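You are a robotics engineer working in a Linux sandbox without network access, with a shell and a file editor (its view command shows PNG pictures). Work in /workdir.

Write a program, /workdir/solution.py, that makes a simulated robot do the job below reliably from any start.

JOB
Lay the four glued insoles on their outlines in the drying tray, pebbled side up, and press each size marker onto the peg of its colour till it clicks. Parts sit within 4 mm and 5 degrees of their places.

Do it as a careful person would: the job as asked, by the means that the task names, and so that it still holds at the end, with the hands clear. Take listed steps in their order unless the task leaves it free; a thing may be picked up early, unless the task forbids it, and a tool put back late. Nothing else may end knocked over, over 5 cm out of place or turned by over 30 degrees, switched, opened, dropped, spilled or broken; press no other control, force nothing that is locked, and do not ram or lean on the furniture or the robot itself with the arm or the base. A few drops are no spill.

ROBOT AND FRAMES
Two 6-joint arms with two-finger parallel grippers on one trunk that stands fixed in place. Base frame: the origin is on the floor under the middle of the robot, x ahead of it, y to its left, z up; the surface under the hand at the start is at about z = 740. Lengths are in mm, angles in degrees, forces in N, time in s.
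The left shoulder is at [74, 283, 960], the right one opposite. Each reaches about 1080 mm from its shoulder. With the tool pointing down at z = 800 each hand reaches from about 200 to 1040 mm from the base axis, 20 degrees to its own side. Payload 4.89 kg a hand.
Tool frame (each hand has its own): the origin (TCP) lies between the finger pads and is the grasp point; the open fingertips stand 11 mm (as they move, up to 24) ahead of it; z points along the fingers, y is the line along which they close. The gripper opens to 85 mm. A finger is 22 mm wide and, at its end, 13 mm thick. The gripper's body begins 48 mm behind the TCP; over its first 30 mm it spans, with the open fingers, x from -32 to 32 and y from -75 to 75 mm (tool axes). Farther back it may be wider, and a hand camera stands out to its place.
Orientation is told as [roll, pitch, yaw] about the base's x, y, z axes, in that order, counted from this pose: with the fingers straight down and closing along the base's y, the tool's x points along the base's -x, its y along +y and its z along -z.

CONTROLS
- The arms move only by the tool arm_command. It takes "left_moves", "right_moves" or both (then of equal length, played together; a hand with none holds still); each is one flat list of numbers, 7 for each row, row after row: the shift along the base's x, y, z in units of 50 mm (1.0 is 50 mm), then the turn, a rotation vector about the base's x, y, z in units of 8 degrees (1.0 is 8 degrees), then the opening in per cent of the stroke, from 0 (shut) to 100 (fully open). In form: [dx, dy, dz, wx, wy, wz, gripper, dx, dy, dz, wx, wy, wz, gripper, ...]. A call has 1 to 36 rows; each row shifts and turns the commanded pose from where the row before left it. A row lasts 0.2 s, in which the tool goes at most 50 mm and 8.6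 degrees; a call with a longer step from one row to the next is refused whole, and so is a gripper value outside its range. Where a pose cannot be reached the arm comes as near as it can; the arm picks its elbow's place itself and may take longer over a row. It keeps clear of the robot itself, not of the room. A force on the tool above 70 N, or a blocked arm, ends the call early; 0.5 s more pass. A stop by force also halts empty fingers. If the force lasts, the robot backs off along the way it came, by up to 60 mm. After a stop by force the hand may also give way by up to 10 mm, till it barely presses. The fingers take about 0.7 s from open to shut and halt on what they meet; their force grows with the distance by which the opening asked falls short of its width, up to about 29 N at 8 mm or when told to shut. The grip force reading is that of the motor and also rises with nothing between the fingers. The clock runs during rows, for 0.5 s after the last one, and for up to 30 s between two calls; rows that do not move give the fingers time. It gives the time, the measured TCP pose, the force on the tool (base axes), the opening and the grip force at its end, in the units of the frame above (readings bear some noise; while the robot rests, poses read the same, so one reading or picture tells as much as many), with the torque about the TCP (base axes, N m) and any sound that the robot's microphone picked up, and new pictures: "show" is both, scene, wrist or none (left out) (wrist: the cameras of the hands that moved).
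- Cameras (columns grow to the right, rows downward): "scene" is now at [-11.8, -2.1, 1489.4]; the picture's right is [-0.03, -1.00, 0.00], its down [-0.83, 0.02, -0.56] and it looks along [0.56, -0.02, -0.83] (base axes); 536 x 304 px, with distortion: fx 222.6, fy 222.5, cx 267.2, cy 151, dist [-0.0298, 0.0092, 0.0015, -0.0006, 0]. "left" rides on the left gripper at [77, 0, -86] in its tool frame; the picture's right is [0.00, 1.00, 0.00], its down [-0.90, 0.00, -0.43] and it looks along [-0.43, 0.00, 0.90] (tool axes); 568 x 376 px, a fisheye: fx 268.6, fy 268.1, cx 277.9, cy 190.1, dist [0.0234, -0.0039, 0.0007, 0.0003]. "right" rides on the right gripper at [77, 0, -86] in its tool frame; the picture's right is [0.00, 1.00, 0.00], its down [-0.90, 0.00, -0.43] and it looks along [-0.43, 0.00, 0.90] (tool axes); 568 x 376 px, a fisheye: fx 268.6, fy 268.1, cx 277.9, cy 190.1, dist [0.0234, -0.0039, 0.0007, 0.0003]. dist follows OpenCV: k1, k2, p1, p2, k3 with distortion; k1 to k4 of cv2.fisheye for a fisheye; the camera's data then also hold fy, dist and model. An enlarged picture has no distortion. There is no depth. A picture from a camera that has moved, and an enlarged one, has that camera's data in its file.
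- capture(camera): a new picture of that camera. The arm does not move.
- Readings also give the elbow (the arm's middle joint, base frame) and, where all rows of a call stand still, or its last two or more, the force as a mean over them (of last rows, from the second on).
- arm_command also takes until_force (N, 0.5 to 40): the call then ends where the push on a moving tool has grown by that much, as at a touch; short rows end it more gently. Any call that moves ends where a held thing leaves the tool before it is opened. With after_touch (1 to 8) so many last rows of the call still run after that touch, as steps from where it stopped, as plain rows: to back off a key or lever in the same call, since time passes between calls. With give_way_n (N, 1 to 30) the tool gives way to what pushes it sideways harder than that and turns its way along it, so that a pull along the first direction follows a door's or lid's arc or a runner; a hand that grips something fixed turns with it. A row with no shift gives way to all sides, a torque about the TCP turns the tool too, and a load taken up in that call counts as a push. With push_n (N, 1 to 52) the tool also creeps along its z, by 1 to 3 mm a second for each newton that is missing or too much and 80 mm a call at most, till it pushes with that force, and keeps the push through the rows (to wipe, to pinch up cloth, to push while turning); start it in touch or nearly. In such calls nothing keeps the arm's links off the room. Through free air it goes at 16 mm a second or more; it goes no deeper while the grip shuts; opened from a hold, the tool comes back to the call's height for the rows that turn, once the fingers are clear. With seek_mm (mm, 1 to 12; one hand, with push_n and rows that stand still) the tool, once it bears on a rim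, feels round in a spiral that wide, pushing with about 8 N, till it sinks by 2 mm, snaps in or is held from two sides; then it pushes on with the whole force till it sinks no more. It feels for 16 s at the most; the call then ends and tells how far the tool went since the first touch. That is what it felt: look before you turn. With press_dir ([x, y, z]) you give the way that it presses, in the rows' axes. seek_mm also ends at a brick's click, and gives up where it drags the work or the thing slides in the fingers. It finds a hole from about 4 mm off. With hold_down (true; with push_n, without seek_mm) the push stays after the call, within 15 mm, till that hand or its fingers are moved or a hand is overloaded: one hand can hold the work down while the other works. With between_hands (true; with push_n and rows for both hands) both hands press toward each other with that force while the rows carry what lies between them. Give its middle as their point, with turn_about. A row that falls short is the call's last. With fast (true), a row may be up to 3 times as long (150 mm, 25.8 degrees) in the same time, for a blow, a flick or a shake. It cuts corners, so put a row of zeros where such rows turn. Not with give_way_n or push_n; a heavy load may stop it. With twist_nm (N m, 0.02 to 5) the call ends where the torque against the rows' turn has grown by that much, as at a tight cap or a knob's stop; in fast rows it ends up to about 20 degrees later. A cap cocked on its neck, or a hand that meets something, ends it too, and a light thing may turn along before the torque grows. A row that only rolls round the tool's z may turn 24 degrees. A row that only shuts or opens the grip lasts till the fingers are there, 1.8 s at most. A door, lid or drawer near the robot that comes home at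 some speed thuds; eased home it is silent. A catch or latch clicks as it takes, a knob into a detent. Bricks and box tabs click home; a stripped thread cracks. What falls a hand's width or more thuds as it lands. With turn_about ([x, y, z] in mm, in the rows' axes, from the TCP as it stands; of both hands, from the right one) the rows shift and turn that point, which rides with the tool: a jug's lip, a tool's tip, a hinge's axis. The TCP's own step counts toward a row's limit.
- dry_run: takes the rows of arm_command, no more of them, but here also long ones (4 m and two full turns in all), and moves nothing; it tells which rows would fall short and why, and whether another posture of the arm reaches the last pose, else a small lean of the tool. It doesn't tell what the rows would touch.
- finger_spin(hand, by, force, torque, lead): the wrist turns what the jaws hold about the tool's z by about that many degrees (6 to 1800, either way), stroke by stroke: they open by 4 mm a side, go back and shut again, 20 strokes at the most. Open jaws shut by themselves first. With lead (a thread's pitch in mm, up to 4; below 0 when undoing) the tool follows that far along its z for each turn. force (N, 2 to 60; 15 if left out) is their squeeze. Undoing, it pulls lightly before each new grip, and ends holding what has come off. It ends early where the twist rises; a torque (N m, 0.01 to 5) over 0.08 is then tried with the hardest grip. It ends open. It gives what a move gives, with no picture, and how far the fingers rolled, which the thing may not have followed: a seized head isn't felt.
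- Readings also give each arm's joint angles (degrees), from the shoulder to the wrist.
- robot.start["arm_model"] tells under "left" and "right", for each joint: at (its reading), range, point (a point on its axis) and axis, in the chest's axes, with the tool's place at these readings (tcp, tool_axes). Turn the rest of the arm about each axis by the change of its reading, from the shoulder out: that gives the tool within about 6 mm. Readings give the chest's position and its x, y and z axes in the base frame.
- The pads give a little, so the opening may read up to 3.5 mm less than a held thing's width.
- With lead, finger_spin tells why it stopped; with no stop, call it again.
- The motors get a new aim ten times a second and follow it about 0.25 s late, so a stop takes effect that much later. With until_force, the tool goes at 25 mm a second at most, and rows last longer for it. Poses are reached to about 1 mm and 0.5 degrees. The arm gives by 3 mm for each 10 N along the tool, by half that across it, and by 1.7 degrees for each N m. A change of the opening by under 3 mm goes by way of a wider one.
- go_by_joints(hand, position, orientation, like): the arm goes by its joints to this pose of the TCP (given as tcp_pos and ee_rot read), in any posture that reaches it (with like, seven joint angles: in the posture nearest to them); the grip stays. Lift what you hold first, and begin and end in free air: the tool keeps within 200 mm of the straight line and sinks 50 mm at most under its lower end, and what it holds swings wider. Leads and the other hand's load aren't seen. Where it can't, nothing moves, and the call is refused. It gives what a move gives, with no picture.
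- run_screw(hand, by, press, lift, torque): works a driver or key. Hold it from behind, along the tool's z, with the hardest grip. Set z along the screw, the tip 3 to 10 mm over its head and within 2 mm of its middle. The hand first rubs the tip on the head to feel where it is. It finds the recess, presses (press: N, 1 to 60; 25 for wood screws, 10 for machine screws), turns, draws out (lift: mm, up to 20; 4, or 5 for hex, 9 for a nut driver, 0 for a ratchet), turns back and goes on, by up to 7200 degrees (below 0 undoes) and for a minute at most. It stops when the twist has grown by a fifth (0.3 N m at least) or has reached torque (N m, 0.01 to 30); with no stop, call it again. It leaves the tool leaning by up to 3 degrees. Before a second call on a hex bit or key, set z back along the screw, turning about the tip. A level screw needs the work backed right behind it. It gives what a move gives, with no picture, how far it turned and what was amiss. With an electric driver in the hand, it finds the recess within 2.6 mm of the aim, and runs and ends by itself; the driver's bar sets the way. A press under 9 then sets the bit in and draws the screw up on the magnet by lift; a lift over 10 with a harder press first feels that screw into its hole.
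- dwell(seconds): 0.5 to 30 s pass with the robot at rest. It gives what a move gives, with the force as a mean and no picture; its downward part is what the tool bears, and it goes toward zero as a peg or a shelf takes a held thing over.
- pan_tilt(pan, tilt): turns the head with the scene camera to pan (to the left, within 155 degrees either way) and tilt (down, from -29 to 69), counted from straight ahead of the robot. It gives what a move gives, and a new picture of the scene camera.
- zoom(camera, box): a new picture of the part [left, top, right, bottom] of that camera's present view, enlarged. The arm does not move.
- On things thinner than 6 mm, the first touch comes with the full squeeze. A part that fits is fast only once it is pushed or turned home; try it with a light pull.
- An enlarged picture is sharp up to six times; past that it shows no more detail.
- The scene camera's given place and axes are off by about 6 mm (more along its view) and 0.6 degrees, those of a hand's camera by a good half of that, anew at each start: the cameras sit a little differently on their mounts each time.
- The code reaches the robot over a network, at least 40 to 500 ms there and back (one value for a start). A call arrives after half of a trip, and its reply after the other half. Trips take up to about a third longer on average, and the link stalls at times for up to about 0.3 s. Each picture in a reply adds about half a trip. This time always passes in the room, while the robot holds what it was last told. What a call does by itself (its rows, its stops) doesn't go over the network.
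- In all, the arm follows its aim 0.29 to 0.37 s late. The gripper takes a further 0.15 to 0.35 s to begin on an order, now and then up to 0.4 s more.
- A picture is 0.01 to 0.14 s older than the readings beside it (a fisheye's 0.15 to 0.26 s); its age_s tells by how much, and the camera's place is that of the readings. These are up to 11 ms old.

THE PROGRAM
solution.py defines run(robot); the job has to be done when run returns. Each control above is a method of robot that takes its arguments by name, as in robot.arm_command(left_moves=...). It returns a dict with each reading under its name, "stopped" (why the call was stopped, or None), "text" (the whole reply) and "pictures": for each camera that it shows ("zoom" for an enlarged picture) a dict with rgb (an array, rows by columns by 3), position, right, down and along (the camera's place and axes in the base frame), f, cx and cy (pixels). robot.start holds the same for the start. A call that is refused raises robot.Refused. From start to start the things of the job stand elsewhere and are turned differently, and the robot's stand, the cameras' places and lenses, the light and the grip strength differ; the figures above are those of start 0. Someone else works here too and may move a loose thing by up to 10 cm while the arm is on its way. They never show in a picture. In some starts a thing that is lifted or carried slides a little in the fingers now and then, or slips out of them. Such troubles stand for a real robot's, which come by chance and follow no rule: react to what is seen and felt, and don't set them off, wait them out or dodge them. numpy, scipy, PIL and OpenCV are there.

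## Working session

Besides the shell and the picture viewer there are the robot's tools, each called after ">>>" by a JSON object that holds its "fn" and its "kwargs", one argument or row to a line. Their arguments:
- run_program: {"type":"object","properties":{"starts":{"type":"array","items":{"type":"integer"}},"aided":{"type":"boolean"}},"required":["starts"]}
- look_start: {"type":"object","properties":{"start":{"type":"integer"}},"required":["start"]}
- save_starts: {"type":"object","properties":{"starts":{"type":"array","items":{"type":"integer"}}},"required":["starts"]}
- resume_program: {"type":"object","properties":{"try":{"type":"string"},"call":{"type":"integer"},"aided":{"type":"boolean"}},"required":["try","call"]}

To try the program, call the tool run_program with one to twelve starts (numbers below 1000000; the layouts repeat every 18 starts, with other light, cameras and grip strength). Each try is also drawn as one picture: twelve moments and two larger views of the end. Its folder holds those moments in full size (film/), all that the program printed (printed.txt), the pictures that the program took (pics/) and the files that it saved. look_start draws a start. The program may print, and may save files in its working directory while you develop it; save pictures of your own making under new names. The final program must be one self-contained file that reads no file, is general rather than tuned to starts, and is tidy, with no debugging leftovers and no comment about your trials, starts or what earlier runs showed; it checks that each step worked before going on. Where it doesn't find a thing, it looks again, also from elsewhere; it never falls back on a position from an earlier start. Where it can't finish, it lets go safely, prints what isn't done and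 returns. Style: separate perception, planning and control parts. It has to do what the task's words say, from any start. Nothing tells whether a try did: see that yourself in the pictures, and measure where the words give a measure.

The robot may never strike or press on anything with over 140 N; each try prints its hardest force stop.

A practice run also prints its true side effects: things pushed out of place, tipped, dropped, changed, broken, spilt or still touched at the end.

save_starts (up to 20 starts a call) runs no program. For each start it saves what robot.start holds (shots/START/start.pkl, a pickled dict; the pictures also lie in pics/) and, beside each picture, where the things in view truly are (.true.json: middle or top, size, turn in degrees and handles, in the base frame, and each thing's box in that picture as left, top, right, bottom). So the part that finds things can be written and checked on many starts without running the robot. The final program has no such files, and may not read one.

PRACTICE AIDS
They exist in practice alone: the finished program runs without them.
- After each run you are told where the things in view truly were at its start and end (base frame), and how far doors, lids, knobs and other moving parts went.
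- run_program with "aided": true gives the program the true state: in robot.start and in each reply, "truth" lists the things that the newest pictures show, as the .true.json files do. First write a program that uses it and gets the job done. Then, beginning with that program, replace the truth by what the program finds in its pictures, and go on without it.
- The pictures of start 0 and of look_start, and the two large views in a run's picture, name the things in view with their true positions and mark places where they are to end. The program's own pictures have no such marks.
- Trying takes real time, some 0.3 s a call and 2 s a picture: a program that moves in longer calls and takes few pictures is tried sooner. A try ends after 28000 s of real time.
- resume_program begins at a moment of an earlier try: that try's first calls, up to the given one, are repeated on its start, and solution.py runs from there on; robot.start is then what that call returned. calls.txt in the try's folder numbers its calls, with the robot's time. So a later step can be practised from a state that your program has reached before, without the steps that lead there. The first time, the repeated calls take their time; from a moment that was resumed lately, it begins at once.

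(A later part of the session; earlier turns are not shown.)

```bash
cd /workdir/dev; cat p0_head.py; sed -n 1,420p p1_perception.py
```

```text
"""Lay four glued insoles on their outlines in the drying tray, then click the size markers onto their pegs.

The order is the leaflet's: small insoles, large insoles, markers. Lengths are in mm, angles in degrees,
and poses are 4x4 frames in the robot's base axes.
"""
import heapq
from copy import copy
from dataclasses import dataclass, field, replace
from functools import lru_cache
from itertools import chain, count, islice, product

import cv2
import numpy as np
from scipy import ndimage
from scipy.interpolate import CubicSpline
from scipy.optimize import least_squares
from scipy.spatial.transform import Rotation


class Setback(Exception):
    """A step did not work; the hand has to get clear, and the step may be tried again."""


# ======================================================================================================
# Geometry
# ======================================================================================================

X, Y, Z = np.eye(3)
inverse = np.linalg.inv
norm = np.linalg.norm


def unit(vector):
    return vector / norm(vector, axis=-1, keepdims=True)


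def wrapped(degrees):
    return (degrees + 180) % 360 - 180


def frame(position=(0, 0, 0), turn=(0, 0, 0)):
    """A pose from a position and a rotation vector."""
    pose = np.eye(4)
    pose[:3, :3] = Rotation.from_rotvec(np.radians(turn)).as_matrix()
    pose[:3, 3] = position
    return pose


def frame_of_axes(position, x, y, z):
    pose = frame(position)
    pose[:3, :3] = Rotation.from_matrix(np.column_stack([x, y, z])).as_matrix()
    return pose


def origin(pose):
    return pose[:3, 3]


def shifted(pose, offset):
    return frame(offset) @ pose


def at_height(pose, z):
    return shifted(pose, (z - pose[2, 3]) * Z)


def mapped(pose, points):
    return np.asarray(points, float) @ pose[:3, :3].T + origin(pose)


def lifted(points, z=0.0):
    """Points of a plane as points in space."""
    points = np.asarray(points, float)
    return np.concatenate([points, np.zeros(points.shape[:-1] + (1,)) + np.asarray(z)[..., None]], -1)


def heading(pose):
    return np.degrees(np.arctan2(pose[1, 0], pose[0, 0]))


def tilt(pose):
    return np.degrees(np.arccos(np.clip(pose[2, 2], -1, 1)))


def turn_between(start, end):
    return Rotation.from_matrix(end[:3, :3] @ start[:3, :3].T).as_rotvec(degrees=True)


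def blended(start, end, share):
    """The pose a share of the way from one pose to another."""
    turned = frame(turn=share * turn_between(start, end)) @ start
    return shifted(turned, origin(start) + share * (origin(end) - origin(start)) - origin(turned))


def is_near(first, second, distance, angle):
    return norm(origin(first) - origin(second)) <= distance and norm(turn_between(first, second)) <= angle


def rectangle(half_x, half_y, centre=(0, 0)):
    return np.array([[-1, -1], [1, -1], [1, 1], [-1, 1]]) * (half_x, half_y) + np.asarray(centre, float)


def circle(radius, centre=(0, 0), corners=48):
    angles = np.linspace(0, 2 * np.pi, corners, endpoint=False)
    return radius * np.column_stack([np.cos(angles), np.sin(angles)]) + centre


def grid(*axes):
    return np.stack(np.meshgrid(*axes, indexing="ij"), -1)


def box_surface(low, high, step):
    """Points on the faces of a box."""
    points = grid(*[np.linspace(a, b, int(np.ceil(abs(b - a) / step)) + 1) for a, b in zip(low, high)])
    return points[(np.isclose(points, low) | np.isclose(points, high)).any(-1)]


def fill(canvas, cells, value):
    """Paint a polygon given in the canvas's own (row, column) indices."""
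    cv2.fillPoly(canvas, [np.round(cells[:, ::-1] * 16).astype(np.int32)], value, shift=4)


# ======================================================================================================
# Shapes of the parts and of the hand
# ======================================================================================================

NOMINAL_TABLE_Z = 740.0

# Insole frame: the middle of its underside, y toward the toe. The knots outline the large left one.
INSOLE_KNOTS = [
    (2.6, -120.1), (12.2, -116.7), (20.1, -109.6), (24.9, -100.4), (27.7, -90.1), (27.9, -71.4),
    (26.2, -50.7), (24.0, -30.0), (24.7, -9.4), (28.7, 11.1), (36.0, 30.6), (40.8, 50.6),
    (41.1, 71.2), (38.5, 89.7), (34.6, 99.6), (29.7, 108.8), (21.8, 115.8), (12.5, 119.9),
    (2.4, 119.6), (-7.0, 115.8), (-15.7, 110.0), (-22.9, 102.1), (-28.9, 93.2), (-35.2, 79.9),
    (-40.4, 60.0), (-41.4, 39.4), (-40.0, 18.9), (-37.0, -1.6), (-34.5, -22.4), (-32.6, -43.2),
    (-31.5, -64.0), (-30.2, -84.8), (-28.0, -96.8), (-23.7, -106.5), (-16.9, -114.6), (-7.7, -119.4)]
INSOLE_PINS = [(-27.6, 103.6), (37.6, 103.6), (-45.9, 38.5), (42.9, 38.5), (-27.1, -110.0), (24.9, -110.0)]
INSOLE_EDGE_HEIGHT = 7.2
INSOLE_HEIGHT = 9.0

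# Tray frame: the middle of its floor, x from the yellow pair to the red pair, y toward the toes.
TRAY_HALF = (205.0, 145.0)
TRAY_FLOOR = 6.0
TRAY_RIM_TOP = 11.0
TRAY_RAIL_TOP = 7.0
TRAY_RAILS = (-78.0, 52.0)
TRAY_PIN_TOP = 21.0
TRAY_DOT_PITCH = 12.0
PEGS = {"yellow": (-104.1, -125.0), "red": (95.5, -125.0)}
PEG_DISC_RADIUS = 15.0
PEG_SEAT = 6.0
PEG_TOP = 20.0
MARKER_LANE = -119.0

# Board frame: the middle of its upper face. It looks the same from both ends, so its rails and dowels
# are listed for both.
BOARD_HALF = (205.0, 145.0)
BOARD_THICKNESS = 8.0
BOARD_RAILS = (-75.0, -55.0, 55.0, 75.0)
BOARD_DOWELS = list(product((-103.0, 103.0), (-125.0, 125.0)))
BOARD_RAIL_TOP = 12.0

# Marker frame: its middle, z toward the numbered end.
MARKER_RADIUS = 12.0
MARKER_HALF_HEIGHT = 11.0
MARKER_RIMS = np.vstack([lifted(circle(radius), z) for radius, z in ((12, -11), (12, 9.8), (10.9, 11))])


@dataclass(frozen=True)
class Insole:
    name: str
    colour: str
    scale: float
    mirror: int
    place: tuple

    @lru_cache
    def contour(self, corners=144):
        """Points round the edge and their outward normals."""
        knots = np.array(INSOLE_KNOTS + INSOLE_KNOTS[:1])
        spline = CubicSpline(np.linspace(0, 1, len(knots)), knots, bc_type="periodic")
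        steps = np.arange(corners) / corners
        flip = np.array([self.mirror, 1])
        return spline(steps) * self.scale * flip, unit(spline(steps, 1)[:, ::-1] * (1, -1)) * flip

    def outline(self, margin=0.0):
        points, normals = self.contour()
        return points + margin * normals

    def pins(self):
        return np.array(INSOLE_PINS) * self.scale * (self.mirror, 1) + self.place

    def seat(self, tray):
        """Its pose when it lies on the rails over its outline."""
        return tray @ frame((*self.place, TRAY_RAIL_TOP))

    def body(self):
        return np.vstack([lifted(self.outline(), z) for z in (0, INSOLE_HEIGHT)])


INSOLES = (
    Insole("small right insole", "yellow", 0.868, -1, (-58.8, -3.0)),
    Insole("small left insole", "yellow", 0.868, 1, (-149.2, -3.0)),
    Insole("large left insole", "red", 1.0, 1, (44.9, 13.0)),
    Insole("large right insole", "red", 1.0, -1, (146.1, 13.0)))


@dataclass(frozen=True)
class Marker:
    name: str
    colour: str

    def seat(self, tray):
        """Its pose when it is clicked on to its peg."""
        return tray @ frame((*PEGS[self.colour], PEG_SEAT + MARKER_HALF_HEIGHT))

    def body(self):
        return MARKER_RIMS


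MARKERS = (Marker("yellow marker", "yellow"), Marker("red marker", "red"))


STROKE = 85.0
FINGER_HALF_WIDTH = 11.0
FINGER_THICKNESS = 13.0
FINGERS_DOWN = frame(turn=180 * Y)
HAND_BODY = np.vstack([
    box_surface((-20, -75, -48), (20, 75, -14), 10),
    box_surface((-40, -75, -150), (40, 75, -48), 15),
    box_surface((50, -35, -120), (105, 35, -68), 15),
    box_surface((-65, -65, -300), (65, 65, -150), 25)])


def tip_reach(opening):
    """How far the fingertips stand ahead of the TCP."""
    return float(np.interp(opening, (0, 24, 40, 52, 62, 72, 85), (23.9, 24.0, 22.5, 20.6, 18.5, 15.5, 10.9)))


def finger_points(opening, step=3.0):
    tip = tip_reach(opening)
    points = box_surface((-FINGER_HALF_WIDTH, opening / 2, tip - 38),
                         (FINGER_HALF_WIDTH, opening / 2 + FINGER_THICKNESS, tip), step)
    return [points, points * (1, -1, 1)]


def gripper_blocks(opening):
    """Convex pieces that cover what a hand camera sees of its own gripper."""
    knuckle = box_surface((-13, opening / 2 - 2, -50), (13, opening / 2 + 30, tip_reach(opening) - 39), 10)
    link = box_surface((-16, 34, -70), (16, 72, -36), 10)
    palm = box_surface((-30, -45, -75), (30, 45, -63), 10)
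    return finger_points(opening, 8) + [part * (1, side, 1) for part in (knuckle, link) for side in (1, -1)] + [palm]
# ======================================================================================================
# Perception
# ======================================================================================================

# Surface colours as log(red / green) and log(blue / green), counted from the grey of the tray's floor.
COLOURS = {"grey": (0.0, 0.0), "blue": (-0.20, 0.13), "green": (-0.16, -0.11), "wood": (0.18, -0.25),
           "yellow": (0.18, -0.80), "red": (0.80, -0.12)}
LABEL = {name: index for index, name in enumerate(COLOURS)}
UNSEEN = len(COLOURS)
NEUTRAL_CAST, COOL_CAST, WARM_CAST = np.array([(0.03, -0.08), (-0.05, 0.03), (0.11, -0.19)])


@dataclass
class CameraFix:
    """What has been learnt of a camera: how it sits on its mount, and its colour cast."""
    mount: np.ndarray = field(default_factory=frame)
    cast: np.ndarray = field(default_factory=NEUTRAL_CAST.copy)
    calibrated: bool = False


class View:
    """A picture with its camera's geometry."""

    def __init__(self, picture, fix):
        self.picture = picture
        self.rgb = np.asarray(picture["rgb"], np.float32)
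        self.cast = fix.cast
        self.stated = frame_of_axes(picture["position"], picture["right"], picture["down"], picture["along"])
        self.pose = self.stated @ fix.mount
        self.clear = np.ones(self.rgb.shape[:2], np.uint8)
        if picture.get("model") == "fisheye":
            rows, columns = np.indices(self.clear.shape)
            self.clear[np.hypot(columns - picture["cx"], rows - picture["cy"]) > 1.1 * picture["f"]] = 0

    def project(self, points, camera=None):
        """The pixels (column, row) at which points appear."""
        camera = self.pose if camera is None else camera
        local = (np.asarray(points, float) - origin(camera)) @ camera[:3, :3]
        picture, model = self.picture, self.picture.get("model")
        if model == "fisheye":
            k = picture["dist"]
            off_axis = np.hypot(local[..., 0], local[..., 1]) + 1e-9
            angle = np.arctan2(off_axis, local[..., 2])
            spread = angle * np.polyval([k[3], k[2], k[1], k[0], 1], angle ** 2) / off_axis
            x, y = local[..., 0] * spread, local[..., 1] * spread
        else:
            depth = np.maximum(local[..., 2], 1.0)
            x, y = local[..., 0] / depth, local[..., 1] / depth
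            if model == "radial":
                k1, k2, p1, p2, k3 = picture["dist"]
                r2 = x * x + y * y
                spread = np.polyval([k3, k2, k1, 1], r2)
                x, y = (x * spread + 2 * p1 * x * y + p2 * (r2 + 2 * x * x),
                        y * spread + p1 * (r2 + 2 * y * y) + 2 * p2 * x * y)
        return np.stack([picture["f"] * x + picture["cx"], picture.get("fy", picture["f"]) * y + picture["cy"]], -1)

    def pixel_size(self, point):
        return norm(point - origin(self.pose), axis=-1) / self.picture["f"]

    def cells(self, points):
        return np.clip(self.project(points), -5000, 5000).astype(np.float32)[:, ::-1]

    def hide(self, points):
        """Leave out of all later searches whatever a convex body covers."""
        fill(self.clear, cv2.convexHull(self.cells(points).copy())[:, 0], 0)

    def sample(self, points):
        """The colours at a two-dimensional array of points, and which of them are in sight."""
        pixels = np.clip(self.project(points), -1e4, 1e4).astype(np.float32)
        rgb = cv2.remap(self.rgb, pixels, None, cv2.INTER_LINEAR, borderMode=cv2.BORDER_REPLICATE)
        return rgb, cv2.remap(self.clear, pixels, None, cv2.INTER_NEAREST) > 0

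    def chroma(self, rgb):
        logs = np.log(rgb + 8)
        return logs[..., [0, 2]] - logs[..., [1]] - self.cast

    def classify(self, rgb, seen=True):
        chroma = self.chroma(rgb)
        labels = np.argmin([np.square(chroma - colour).sum(-1) for colour in COLOURS.values()], axis=0)
        return np.where(seen & (rgb.max(-1) > 30), labels, UNSEEN)

    def labels(self, points):
        return self.classify(*self.sample(points))

    def box_round(self, points):
        """The part of this view, as [left, top, right, bottom], that holds the points."""
        pixels = self.project(points).reshape(-1, 2)
        size = np.array(self.clear.shape[::-1])
        low = np.clip(pixels.min(0), 0, size - 40)
        return [int(value) for value in (*low, *np.clip(pixels.max(0), low + 40, size))]


def lightness(rgb):
    return np.log(rgb.mean(-1) + 8)


def refined(guess, misfit, slack, noise):
    """The pose near a guess with the least misfit; slack tells how far each of its six values may stray."""
    def pose_of(values):
        return guess @ frame(values[:3] * slack[:3], values[3:] * slack[3:])

    def residuals(values):
        errors = misfit(pose_of(values)) / noise
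        return np.concatenate([np.sign(errors) * np.sqrt(4 * np.log1p(errors ** 2 / 4)), values])

    slack = np.asarray(slack, float)
    return pose_of(least_squares(residuals, np.full(6, 1e-3), method="lm", x_scale=1.0, max_nfev=200, ftol=1e-5).x)


# ---- Flat colour patterns ----------------------------------------------------------------------------

@dataclass
class Region:
    """Polygons at a height over a pattern's plane, and the colours expected in them."""
    polygons: list
    colours: list
    height: float = 0.0

    def votes(self, labels):
        """For or against, cell by cell. Blue counts for nothing where it is not expected: an insole may lie there."""
        return np.float32([1 if name in self.colours else -(name != "blue") for name in COLOURS] + [0])[labels]


def region_masks(pattern, yaw, cell, half):
    """The cells of a pattern's regions; later ones lie on top."""
    canvas = np.full((2 * half + 1,) * 2, -1, np.int16)
    for index, region in enumerate(pattern):
        for polygon in region.polygons:
            fill(canvas, mapped(frame(turn=yaw * Z), lifted(polygon))[:, :2] / cell + half, index)
    return [np.float32(canvas == index) for index in range(len(pattern))]


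def framed_sheet(half_size, colour, border):
    others = [name for name in COLOURS if name not in (colour, "blue")]
    return [Region([rectangle(*np.add(half_size, border))], others), Region([rectangle(*half_size)], [colour])]


def tray_pattern(laid):
    pattern = framed_sheet(TRAY_HALF, "grey", 16)
    for colour, peg in PEGS.items():
        outlines = [insole.outline(1) + insole.place for insole in INSOLES if insole.colour == colour]
        pattern.append(Region([circle(PEG_DISC_RADIUS, peg)] + outlines, [colour]))
    if laid:
        tops = [insole.outline(1) + insole.place for insole in laid]
        pattern.append(Region(tops, ["blue"], TRAY_RAIL_TOP + INSOLE_EDGE_HEIGHT / 2))
    return pattern


BOARD_PATTERN = framed_sheet(BOARD_HALF, "wood", 20)


@dataclass
class Match:
    pose: np.ndarray
    agreement: float
    in_sight: float


def level_grid(centre, span, border, cell):
    """The cells within span (x, y) to either side of a centre, and their points with a border of more cells."""
    steps = np.ceil(np.broadcast_to(span, 2) / cell).astype(int)
    return steps, lifted(grid(*[np.arange(-n - border, n + border + 1) * cell for n in steps])) + centre


def best_peaks(scores, yaws, apart):
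    """The peaks (yaw, row, column) of a stack of scores, the highest first, each at a place of its own."""
    while True:
        turn, row, column = np.unravel_index(np.argmax(scores), scores.shape)
        yield yaws[turn], row, column
        alike = np.abs(wrapped(yaws - yaws[turn])) < 15
        scores[alike, max(row - apart, 0):row + apart + 1, max(column - apart, 0):column + apart + 1] = -np.inf


def match_pattern(view, pattern, centre, span, yaws, cell):
    """The best level pose for a pattern within span of a centre."""
    half = int(norm(pattern[0].polygons[0], axis=1).max() / cell) + 1
    steps, points = level_grid(centre, span, half, cell)
    labels = {height: view.labels(points + height * Z) for height in {region.height for region in pattern}}
    votes = [region.votes(labels[region.height]) for region in pattern]
    scores = np.array([sum(cv2.matchTemplate(vote, mask, cv2.TM_CCORR)
                           for vote, mask in zip(votes, region_masks(pattern, yaw, cell, half))) for yaw in yaws])
    turn, row, column = np.unravel_index(np.argmax(scores), scores.shape)
    window = np.s_[row:row + 2 * half + 1, column:column + 2 * half + 1]
    seen = np.concatenate([vote[window][mask > 0] != 0
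                           for vote, mask in zip(votes, region_masks(pattern, yaws[turn], cell, half))])
    pose = frame(centre + lifted(((row, column) - steps) * cell), yaws[turn] * Z)
    return Match(pose, scores.max() / max(seen.sum(), 1), seen.mean())


def match_near(view, pattern, guess):
    """A pattern's pose, where it is known to within a finger's width."""
    rough = match_pattern(view, pattern, origin(guess), 21, heading(guess) + np.arange(-4, 4.1, 2), 3.0).pose
    return match_pattern(view, pattern, origin(rough), 4.5, heading(rough) + np.arange(-1.5, 1.6, 0.5), 1.5)


def match_round(view, pattern, guess):
    """A pattern's pose, where someone may have pushed it aside."""
    yaws = heading(guess) + np.arange(-48, 49, 4)
    return match_near(view, pattern, match_pattern(view, pattern, origin(guess), 130, yaws, 6.0).pose)


def match_anywhere(view, pattern, centre, span):
    return match_near(view, pattern, match_pattern(view, pattern, centre, span, np.arange(0, 360, 4), 6.0).pose)


# ---- Tray and board ----------------------------------------------------------------------------------

@lru_cache
def tray_dots():
    """The dots of the tray's floor that stand well clear of everything else."""
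    dots = grid(np.arange(-16, 17), np.arange(-11, 12)).reshape(-1, 2) * TRAY_DOT_PITCH
    keep_off = [insole.outline(5) + insole.place for insole in INSOLES]
    keep_off += [circle(PEG_DISC_RADIUS + 4, peg) for peg in PEGS.values()]
    keep_off += [circle(8, pin) for insole in INSOLES for pin in insole.pins()]
    keep_off += [rectangle(TRAY_HALF[0], 7, (0, y)) for y in TRAY_RAILS]
    return np.array([dot for dot in dots
                     if all(cv2.pointPolygonTest(np.float32(area), tuple(dot), False) < 0 for area in keep_off)])


def spot_dots(view, tray):
    """Pair the floor's dots with the dark spots seen next to where they should be: (dots, pixels)."""
    corner = -np.array(TRAY_HALF)
    rgb, seen = view.sample(mapped(tray, lifted(grid(*[np.arange(-half, half + 1) for half in TRAY_HALF]))))
    light = lightness(rgb)
    darkness = ndimage.gaussian_filter(light, 3.2) - ndimage.gaussian_filter(light, 1.3)
    smooth = cv2.GaussianBlur(rgb, (0, 0), 1.5)
    on_floor = ndimage.binary_erosion(seen & (norm(view.chroma(smooth), axis=-1) < 0.2), iterations=3)
    dots, spots = [], []
    for dot in tray_dots():
        low = (dot - corner).astype(int) - 5
        window = darkness[low[0]:low[0] + 11, low[1]:low[1] + 11]
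        peak = np.array(np.unravel_index(np.argmax(window), window.shape))
        row, column = low + peak
        if peak.min() == 0 or peak.max() == 10 or window.max() < 0.03 or not on_floor[row, column]:
            continue
        d = darkness[row - 1:row + 2, column - 1:column + 2]
        cross = (d[2, 2] + d[0, 0] - d[2, 0] - d[0, 2]) / 4
        bend = np.array([[d[2, 1] + d[0, 1] - 2 * d[1, 1], cross], [cross, d[1, 2] + d[1, 0] - 2 * d[1, 1]]])
        sharpest, flattest = np.linalg.eigvalsh(bend)
        if flattest < 0.4 * sharpest:
            dots.append(dot)
            spots.append(corner + (row, column) - np.linalg.solve(bend, [d[2, 1] - d[0, 1], d[1, 2] - d[1, 0]]) / 2)
    return lifted(np.reshape(dots, (-1, 2))), view.project(mapped(tray, lifted(np.reshape(spots, (-1, 2)))))


@dataclass
class TraySighting:
    view: View
    dots: np.ndarray
    pixels: np.ndarray

    def misfit(self, tray, camera=None):
        return (self.view.project(mapped(tray, self.dots), camera) - self.pixels).ravel()

    def level_pose(self, guess):
        return refined(guess, self.misfit, (50, 50, 0, 0, 0, 10), 0.3)


def sight_dots(view, rough):
    """Lock on to the floor's dots, from the middle of those in sight outward: (apparent pose, sighting), or None."""
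    pose = rough
    for radius in (80, 160, 500, 500):
        dots, pixels = spot_dots(view, pose)
        if len(dots) < 25:
            return None
        distance = norm(dots - np.median(dots, axis=0), axis=1)
        inner = distance <= max(radius, np.sort(distance)[20])
        pose = refined(pose, TraySighting(view, dots[inner], pixels[inner]).misfit, (5, 5, 4, 0.5, 0.5, 1), 0.4)
    errors = norm(TraySighting(view, dots, pixels).misfit(pose).reshape(-1, 2), axis=1)
    good = errors < 0.7
    return (pose, TraySighting(view, dots[good], pixels[good])) if good.sum() >= max(25, 0.6 * len(dots)) else None


def agreement(view, pattern, pose):
    return match_pattern(view, pattern, origin(pose), 0, [heading(pose)], 2.5).agreement


def lock_on_tray(view, pattern, rough, last):
    """The tray's exact pose and its sighting, or None. The dots fix it but for whole steps, which the colours tell."""
    starts = [rough @ frame(lifted(step) * TRAY_DOT_PITCH) for step in product((0, 0.5), repeat=2)]
    pose, sighting = next(filter(None, (sight_dots(view, start) for start in starts)), (None, None))
    steps = lifted(list(product((0, -1, 1), repeat=2))) * TRAY_DOT_PITCH
    for _ in range(3 if sighting else 0):
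        level = sighting.level_pose(frame((*origin(pose)[:2], rough[2, 3]), heading(pose) * Z))
        scores = [agreement(view, pattern, pose @ frame(step)) for step in steps]
        lead = -0.02 if is_near(level, last, 3.5, 1) else 0.03
        if scores[0] > max(max(scores[1:]) + lead, 0.45):
            return level, sighting
        step = steps[np.argmax(scores)]
        pose, sighting = pose @ frame(step), replace(sighting, dots=sighting.dots - step)
    return None


def find_tray(view, laid, last):
    """Look for the tray where it was, then near there, then all round; gives its pose and sighting, or None."""
    pattern = tray_pattern(laid)
    for search in (None, match_near, match_round):
        rough = search(view, pattern, last).pose if search else last
        found = lock_on_tray(view, pattern, rough, last) if agreement(view, pattern, rough) > 0.42 else None
        if found:
            return found
    return None


def find_board(view, last):
    for search in (match_near, match_round):
        match = search(view, BOARD_PATTERN, last)
        if match.agreement > 0.75 and match.in_sight > 0.35:
            return match.pose
    return None


def floor_cast(view, tray):
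    """A camera's colour cast, read off the tray's grey floor."""
    rgb, seen = view.sample(mapped(tray, lifted(tray_dots()))[None])
    chroma = view.chroma(rgb[seen & (rgb.max(-1) > 45)])
    grey = np.zeros(2)
    for radius in (0.28, 0.18):
        near = chroma[norm(chroma - grey, axis=1) < radius]
        grey = np.median(near, axis=0) if len(near) > 15 else grey
    return view.cast + grey


def find_tray_and_board(view, laid, centre, span):
    """Rough poses of both anywhere in a view, which takes on the colour cast of the tray's floor; or None."""
    for view.cast in (view.cast, COOL_CAST, WARM_CAST):
        tray = match_anywhere(view, tray_pattern(laid), centre + TRAY_FLOOR * Z, span)
        if tray.agreement > 0.45:
            view.cast = floor_cast(view, tray.pose)
            board = match_anywhere(view, BOARD_PATTERN, centre + BOARD_THICKNESS * Z, span)
            if board.agreement > 0.5:
                return tray.pose, board.pose
    return None


def solve_mount(sightings, tray):
    """How a hand camera sits on its mount, from sightings of the resting tray: (mount, tray, misfit)."""
    def poses(values):
        return frame(values[:3], values[3:6]), tray @ frame(values[6:9], values[9] * Z)

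    def residuals(values):
        mount, pose = poses(values)
        return [s.misfit(pose, s.view.stated @ mount) for s in sightings]

    slack = np.array([10, 10, 10, 1, 1, 1, 100, 100, 0.001, 100])
    values = least_squares(lambda v: np.concatenate(residuals(v) + [v / slack]),
                           np.zeros(10), loss="soft_l1", f_scale=0.5).x
    return *poses(values), max(np.median(np.abs(errors)) for errors in residuals(values))


# ---- Insoles -----------------------------------------------------------------------------------------

@dataclass
class InsoleFit:
    pose: np.ndarray
    support: float


def blueness(view, rgb):
    chroma = view.chroma(rgb)
    return np.clip(chroma[..., 1] - chroma[..., 0], -0.3, 0.36)


def edge_offsets(view, points, normals, reach, on_blue):
    """Where the edge lies along each normal: (offsets, whether it was found, whether it is in sight).

    The edge is where blue ends; or, on blue, where a light rim gives way to the shade on another insole.
    """
    step = 0.25
    offsets = np.arange(-reach - 2, reach + 2 + step / 2, step)
    rgb, seen = view.sample(points[:, None] + normals[:, None] * offsets[:, None])
    blue = ndimage.gaussian_filter1d(blueness(view, rgb), 2, axis=1)
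    profile = ndimage.gaussian_filter(lightness(rgb), (1.2, 2), mode=("wrap", "nearest")) if on_blue else blue
    fall, drop = -np.gradient(profile, axis=1)[:, 7:-7], profile[:, :-14] - profile[:, 14:]
    usable = seen[:, :-14] & seen[:, 7:-7] & seen[:, 14:]
    is_edge = (blue[:, :-14] > 0.17) & ((blue[:, 14:] >= 0.2) == on_blue) & (drop > 0.13)
    strength = np.where(usable & is_edge, fall, 0)
    best = np.argmax(strength * np.exp(-0.5 * (offsets[7:-7] / reach) ** 2), axis=1)
    weights = np.maximum(fall, 0) * (np.abs(np.arange(fall.shape[1]) - best[:, None]) <= 4) + 1e-9
    found = strength[np.arange(len(best)), best] > 0.005
    return weights @ offsets[7:-7] / weights.sum(1), found, usable[:, usable.shape[1] // 2]


def edge_misfit(view, insole, pose, reach):
    """Find the insole's edge near a pose: (how far another pose misses each edge point, the points in sight)."""
    contour, outward = insole.contour()
    normals = lifted(outward) @ pose[:3, :3].T
    side_in_sight = ((mapped(inverse(pose), origin(view.pose))[:2] - contour) * outward).sum(1) > 0
    outer = lifted(contour, np.where(side_in_sight, 0.0, INSOLE_EDGE_HEIGHT))
    rim = lifted(contour, INSOLE_EDGE_HEIGHT)
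    outer_offsets, on_outer, in_sight = edge_offsets(view, mapped(pose, outer), normals, reach, False)
    rim_offsets, on_rim, _ = edge_offsets(view, mapped(pose, rim), normals, reach, True)
    found, local = on_outer | on_rim, np.where(on_outer[:, None], outer, rim)
    points = mapped(pose, local)
    pixels = view.project(points + normals * np.where(on_outer, outer_offsets, rim_offsets)[:, None])[found]
    along = view.project(points + np.cross(pose[:3, 2], normals)) - view.project(points)
    across = (unit(along[:, ::-1] * (1, -1)) * (view.pixel_size(points) * np.where(on_outer, 1, 0.6))[:, None])[found]
    return (lambda other: ((view.project(mapped(other, local[found])) - pixels) * across).sum(1)), in_sight.sum()


def fit_insole(views, insole, guess, slack, reaches=(8, 4, 2.5, 2)):
    """Fit the insole's edge to one or more views. Support is the share of its visible edge that fits."""
    pose = guess
    for reach in reaches:
        misfits, visible = zip(*[edge_misfit(view, insole, pose, reach) for view in views])
        pose = refined(guess, lambda p: np.concatenate([misfit(p) for misfit in misfits]), slack, max(reach / 4, 0.5))
    support = min((np.abs(misfit(pose)) < 0.9).sum() / max(total, 50) for misfit, total in zip(misfits, visible))
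    return InsoleFit(pose, min(support, 1.0))


LYING_SLACK = (15, 15, 6, 3, 5, 8)
FLAT_SLACK = (5, 5, 0, 0, 0, 4)
PINCHED_SLACK = (1.5, 3, 0, 0, 0, 2)
SLIPPED_SLACK = (1.5, 8, 4, 8, 1.5, 4)


def lying_insole(views, insole, guess, levels):
    """An insole's pose from views from two sides; one that lies level at a known height is put there."""
    free = fit_insole(views, insole, guess, LYING_SLACK)
    level = min(levels, key=lambda z: abs(z - free.pose[2, 3]))
```

```bash
cd /workdir/dev; sed -n 420,604p p1_perception.py
```

```text
    level = min(levels, key=lambda z: abs(z - free.pose[2, 3]))
    if tilt(free.pose) > 4 or abs(level - free.pose[2, 3]) > 2.5:
        return free
    flat = fit_insole(views, insole, frame((*origin(free.pose)[:2], level), heading(free.pose) * Z), FLAT_SLACK, (3, 2))
    return flat if flat.support > free.support - 0.15 else free


def held_insole(view, insole, expected):
    """The pose of an insole in the fingers, where it may have slid."""
    firm = fit_insole([view], insole, expected, PINCHED_SLACK)
    if firm.support > 0.93 and is_near(firm.pose, expected, 1.5, 1):
        return firm
    slipped = fit_insole([view], insole, expected, SLIPPED_SLACK, (12, 8, 4, 2.5, 2))
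    return slipped if slipped.support > firm.support - 0.02 else firm


def insole_candidates(view, insole, centre, span, wanted):
    """Level poses within span of a centre at which the insole's outline best follows the edges in a view."""
    cell, yaws = 3.0, np.arange(0, 360, 4)
    half = int(norm(insole.outline(), axis=1).max() / cell) + 2
    steps, points = level_grid(centre, span, half, cell)
    rgb, seen = view.sample(points)
    blue = np.clip((blueness(view, rgb) - 0.08) / 0.15, 0, 1)
    slopes = [[ndimage.gaussian_filter(image, 0.9, order) for order in ((1, 0), (0, 1))] for image in (blue, lightness(rgb))]
    inward = np.array(slopes[0]) + 2 * np.array(slopes[1]) * ndimage.minimum_filter(blue, 3)
    inward = np.float32(inward / np.maximum(norm(inward, axis=0), 0.12) * ndimage.minimum_filter(seen, 3))

    def score(yaw):
        contour, outward = [mapped(frame(turn=yaw * Z), lifted(part))[:, :2] for part in insole.contour(288)]
        templates = np.zeros((2, 2 * half + 1, 2 * half + 1), np.float32)
        templates[(slice(None), *np.round(contour / cell + half).astype(int).T)] = -outward.T
        return sum(cv2.matchTemplate(image, template, cv2.TM_CCORR) for image, template in zip(inward, templates))

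    peaks = best_peaks(np.array([score(yaw) for yaw in yaws]), yaws, int(12 / cell))
    return [frame(centre + lifted((np.array(index) - steps) * cell), yaw * Z) for yaw, *index in islice(peaks, wanted)]


def find_insole(view, insole, centre, span, table_z):
    """Search an area for one insole by its size and handedness; gives the best fit, or None."""
    fits = [fit_insole([view], insole, shifted(pose, -INSOLE_EDGE_HEIGHT * Z), LYING_SLACK)
            for pose in insole_candidates(view, insole, np.array([*centre[:2], table_z + 29]), span, 4)]
    fits = [fit for fit in fits if -6 < fit.pose[2, 3] - table_z < 37 and tilt(fit.pose) < 25]
    return max(fits, key=lambda fit: fit.support, default=None)


def is_seated(insole, pose, tray):
    relative = inverse(insole.seat(tray)) @ pose
    highest = mapped(relative, lifted(insole.outline()))[:, 2].max()
    return norm(relative[:2, 3]) < 3 and abs(heading(relative)) < 3 and highest < 4


# ---- Markers -----------------------------------------------------------------------------------------

def without_prints(view, colour, tray, laid):
    """A view that leaves out the tray's own patches of a colour, but not the insoles laid over them."""
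    patches = [circle(PEG_DISC_RADIUS + 1.5, PEGS[colour])]
    patches += [insole.outline(2.5) + insole.place for insole in INSOLES if insole.colour == colour]
    plain = np.ones_like(view.clear)
    for patch in patches:
        fill(plain, view.cells(mapped(tray, lifted(patch))), 0)
    for insole in laid:
        fill(plain, view.cells(mapped(insole.seat(tray), lifted(insole.outline(-3), INSOLE_EDGE_HEIGHT))), 1)
    view = copy(view)
    view.clear = view.clear * plain
    return view


def marker_spots(view, colour, centre, span):
    """Marker-sized patches of a colour within span of a centre, the likeliest first."""
    cell = 2.0
    points = lifted(grid(*[np.arange(-half - 40, half + 41, cell) for half in np.broadcast_to(span, 2)])) + centre
    patch = np.float32(view.labels(points) == LABEL[colour])
    radius = norm(grid(*[np.arange(-17, 18) * cell] * 2), axis=-1)
    core, ring = [cv2.filter2D(patch, -1, np.float32(mask / mask.sum()))
                  for mask in (radius <= 14, (radius >= 26) & (radius <= 34))]
    score = ndimage.gaussian_filter(core - 1.5 * ring, 1)
    peaks = (score == ndimage.maximum_filter(score, 11)) & (score > 0.3)
    return list(points[peaks][np.argsort(-score[peaks])])


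SILHOUETTE_WAYS = circle(1, corners=32)
CLEAR_OF_FINGERS = np.abs(SILHOUETTE_WAYS[:, 1]) > 0.8
TUMBLED_SLACK = (40, 40, 40, 60, 60, 0)


class MarkerSighting:
    """A marker's silhouette in an enlarged picture, as its extent in many directions."""

    def __init__(self, view, colour, near):
        self.view = view
        self.scale = view.pixel_size(near)
        labels = view.classify(cv2.GaussianBlur(view.rgb, (0, 0), 1.2), view.clear > 0)
        solid = cv2.morphologyEx(np.uint8(labels == LABEL[colour]), cv2.MORPH_CLOSE, self._disc(1.0))
        solid = cv2.morphologyEx(np.uint8(ndimage.binary_fill_holes(solid)), cv2.MORPH_OPEN, self._disc(0.8))
        total, pieces, stats, middles = cv2.connectedComponentsWithStats(solid)
        sized = [i for i in range(1, total) if 180 < stats[i, cv2.CC_STAT_AREA] * self.scale ** 2 < 4000]
        self.found = bool(sized)
        if self.found:
            piece = min(sized, key=lambda i: norm(middles[i] - view.project(near)))
            hull = cv2.convexHull(np.argwhere(pieces == piece)[:, ::-1].astype(np.float32))[:, 0]
            self.extent = (hull @ SILHOUETTE_WAYS.T).max(0)

    def _disc(self, radius):
        return cv2.getStructuringElement(cv2.MORPH_ELLIPSE, (2 * int(radius / self.scale) + 1,) * 2)

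    def misfit(self, pose, shape=MARKER_RIMS):
        return ((self.view.project(mapped(pose, shape)) @ SILHOUETTE_WAYS.T).max(0) - self.extent) * self.scale

    def error(self, pose):
        """How badly a pose fits. Shade may take a side off the silhouette, but it cannot add to it."""
        misfit = self.misfit(pose)
        return max(np.median(np.abs(misfit)), -np.percentile(misfit, 10))

    def facing(self, pose):
        """How squarely the camera sees the pose's upper end (above zero) or its lower end (below)."""
        return unit(origin(self.view.pose) - origin(pose)) @ pose[:3, 2]

    def shows_number(self, pose):
        """Whether the end in sight bears widely spread ink, rather than the small round socket."""
        cell = 0.25
        face = grid(*[np.arange(-10, 10.1, cell)] * 2)
        rgb, _ = self.view.sample(mapped(pose, lifted(face, np.sign(self.facing(pose)) * MARKER_HALF_HEIGHT)))
        chroma, radius = self.view.chroma(cv2.GaussianBlur(rgb, (0, 0), 1)), norm(face, axis=-1)
        body = np.median(chroma[(radius > 8) & (radius < 10)], axis=0)
        ink = face[(chroma @ body < 0.5 * body @ body) & (radius < 9)]
        return len(ink) * cell ** 2 > 30 and np.median(norm(ink - np.median(ink, axis=0), axis=1)) > 4


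def marker_misfit(sightings, pose):
    return np.concatenate([sighting.misfit(pose) for sighting in sightings])


def fit_marker(sightings, guess, slack):
    """A marker's pose near a guess, and its mean error."""
    pose = refined(guess, lambda p: marker_misfit(sightings, p), slack, 0.4)
    return pose, np.mean([sighting.error(pose) for sighting in sightings])


def marker_axis(sightings, near):
    """A marker's pose from views from several sides, however it lies, but with either end up."""
    centred = origin(refined(frame(near), lambda p: marker_misfit(sightings, p), (40, 40, 40, 0, 0, 0), 5.0))
    leans = [(0, 0, 0)] + [angle * way for angle in (45, 90) for way in lifted(circle(1, corners=6))]
    fits = [fit_marker(sightings, frame(centred, lean), TUMBLED_SLACK)[0] for lean in leans]
    return min(fits, key=lambda pose: np.log1p(np.square(marker_misfit(sightings, pose) / 0.8)).sum())


def end_on(sightings, pose):
    """The sightings that see an end of the marker well enough to read it."""
    return [sighting for sighting in sightings if abs(sighting.facing(pose)) > 0.55]


def resolve_marker(sightings, pose):
    """A marker's pose with z toward its number and y level, and its error."""
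    if sum(each.facing(pose) * (1 if each.shows_number(pose) else -1) for each in end_on(sightings, pose)) < 0:
        pose = pose @ frame(turn=180 * X)
    pose, error = fit_marker(sightings, pose, TUMBLED_SLACK)
    for flip in (0, 180):
        if abs(tilt(pose) - flip) < 7:
            return fit_marker(sightings, frame(origin(pose), flip * Y), (5, 5, 5, 0, 0, 0))
    level = unit(np.cross(Z, pose[:3, 2]))
    return frame_of_axes(origin(pose), np.cross(level, pose[:3, 2]), level, pose[:3, 2]), error


def held_marker(sighting, tool, held):
    """A marker's pose in the tool's frame, where it may have slid between the pads; None if it has slid far."""
    middle, offset = tool @ frame(origin(held)), shifted(held, -origin(held))

    def misfit(pose):
        return sighting.misfit(pose @ offset)[CLEAR_OF_FINGERS]

    if not sighting.found or np.median(np.abs(misfit(middle))) < 1.0:
        return held
    if misfit(middle).min() < -5:
        return None
    return inverse(tool) @ refined(middle, misfit, (3, 0, 3, 0, 5, 0), 0.4) @ offset


def shows_mounted(view, marker, tray):
    """Whether an enlarged picture shows a marker down on the disc round its peg."""
    seat = marker.seat(tray)
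    shape = np.vstack([MARKER_RIMS, lifted(circle(PEG_DISC_RADIUS), -PEG_SEAT - MARKER_HALF_HEIGHT)])
    sighting = MarkerSighting(view, marker.colour, origin(seat))
    return sighting.found and np.percentile(np.abs(sighting.misfit(seat, shape)), 80) < 1.8
```

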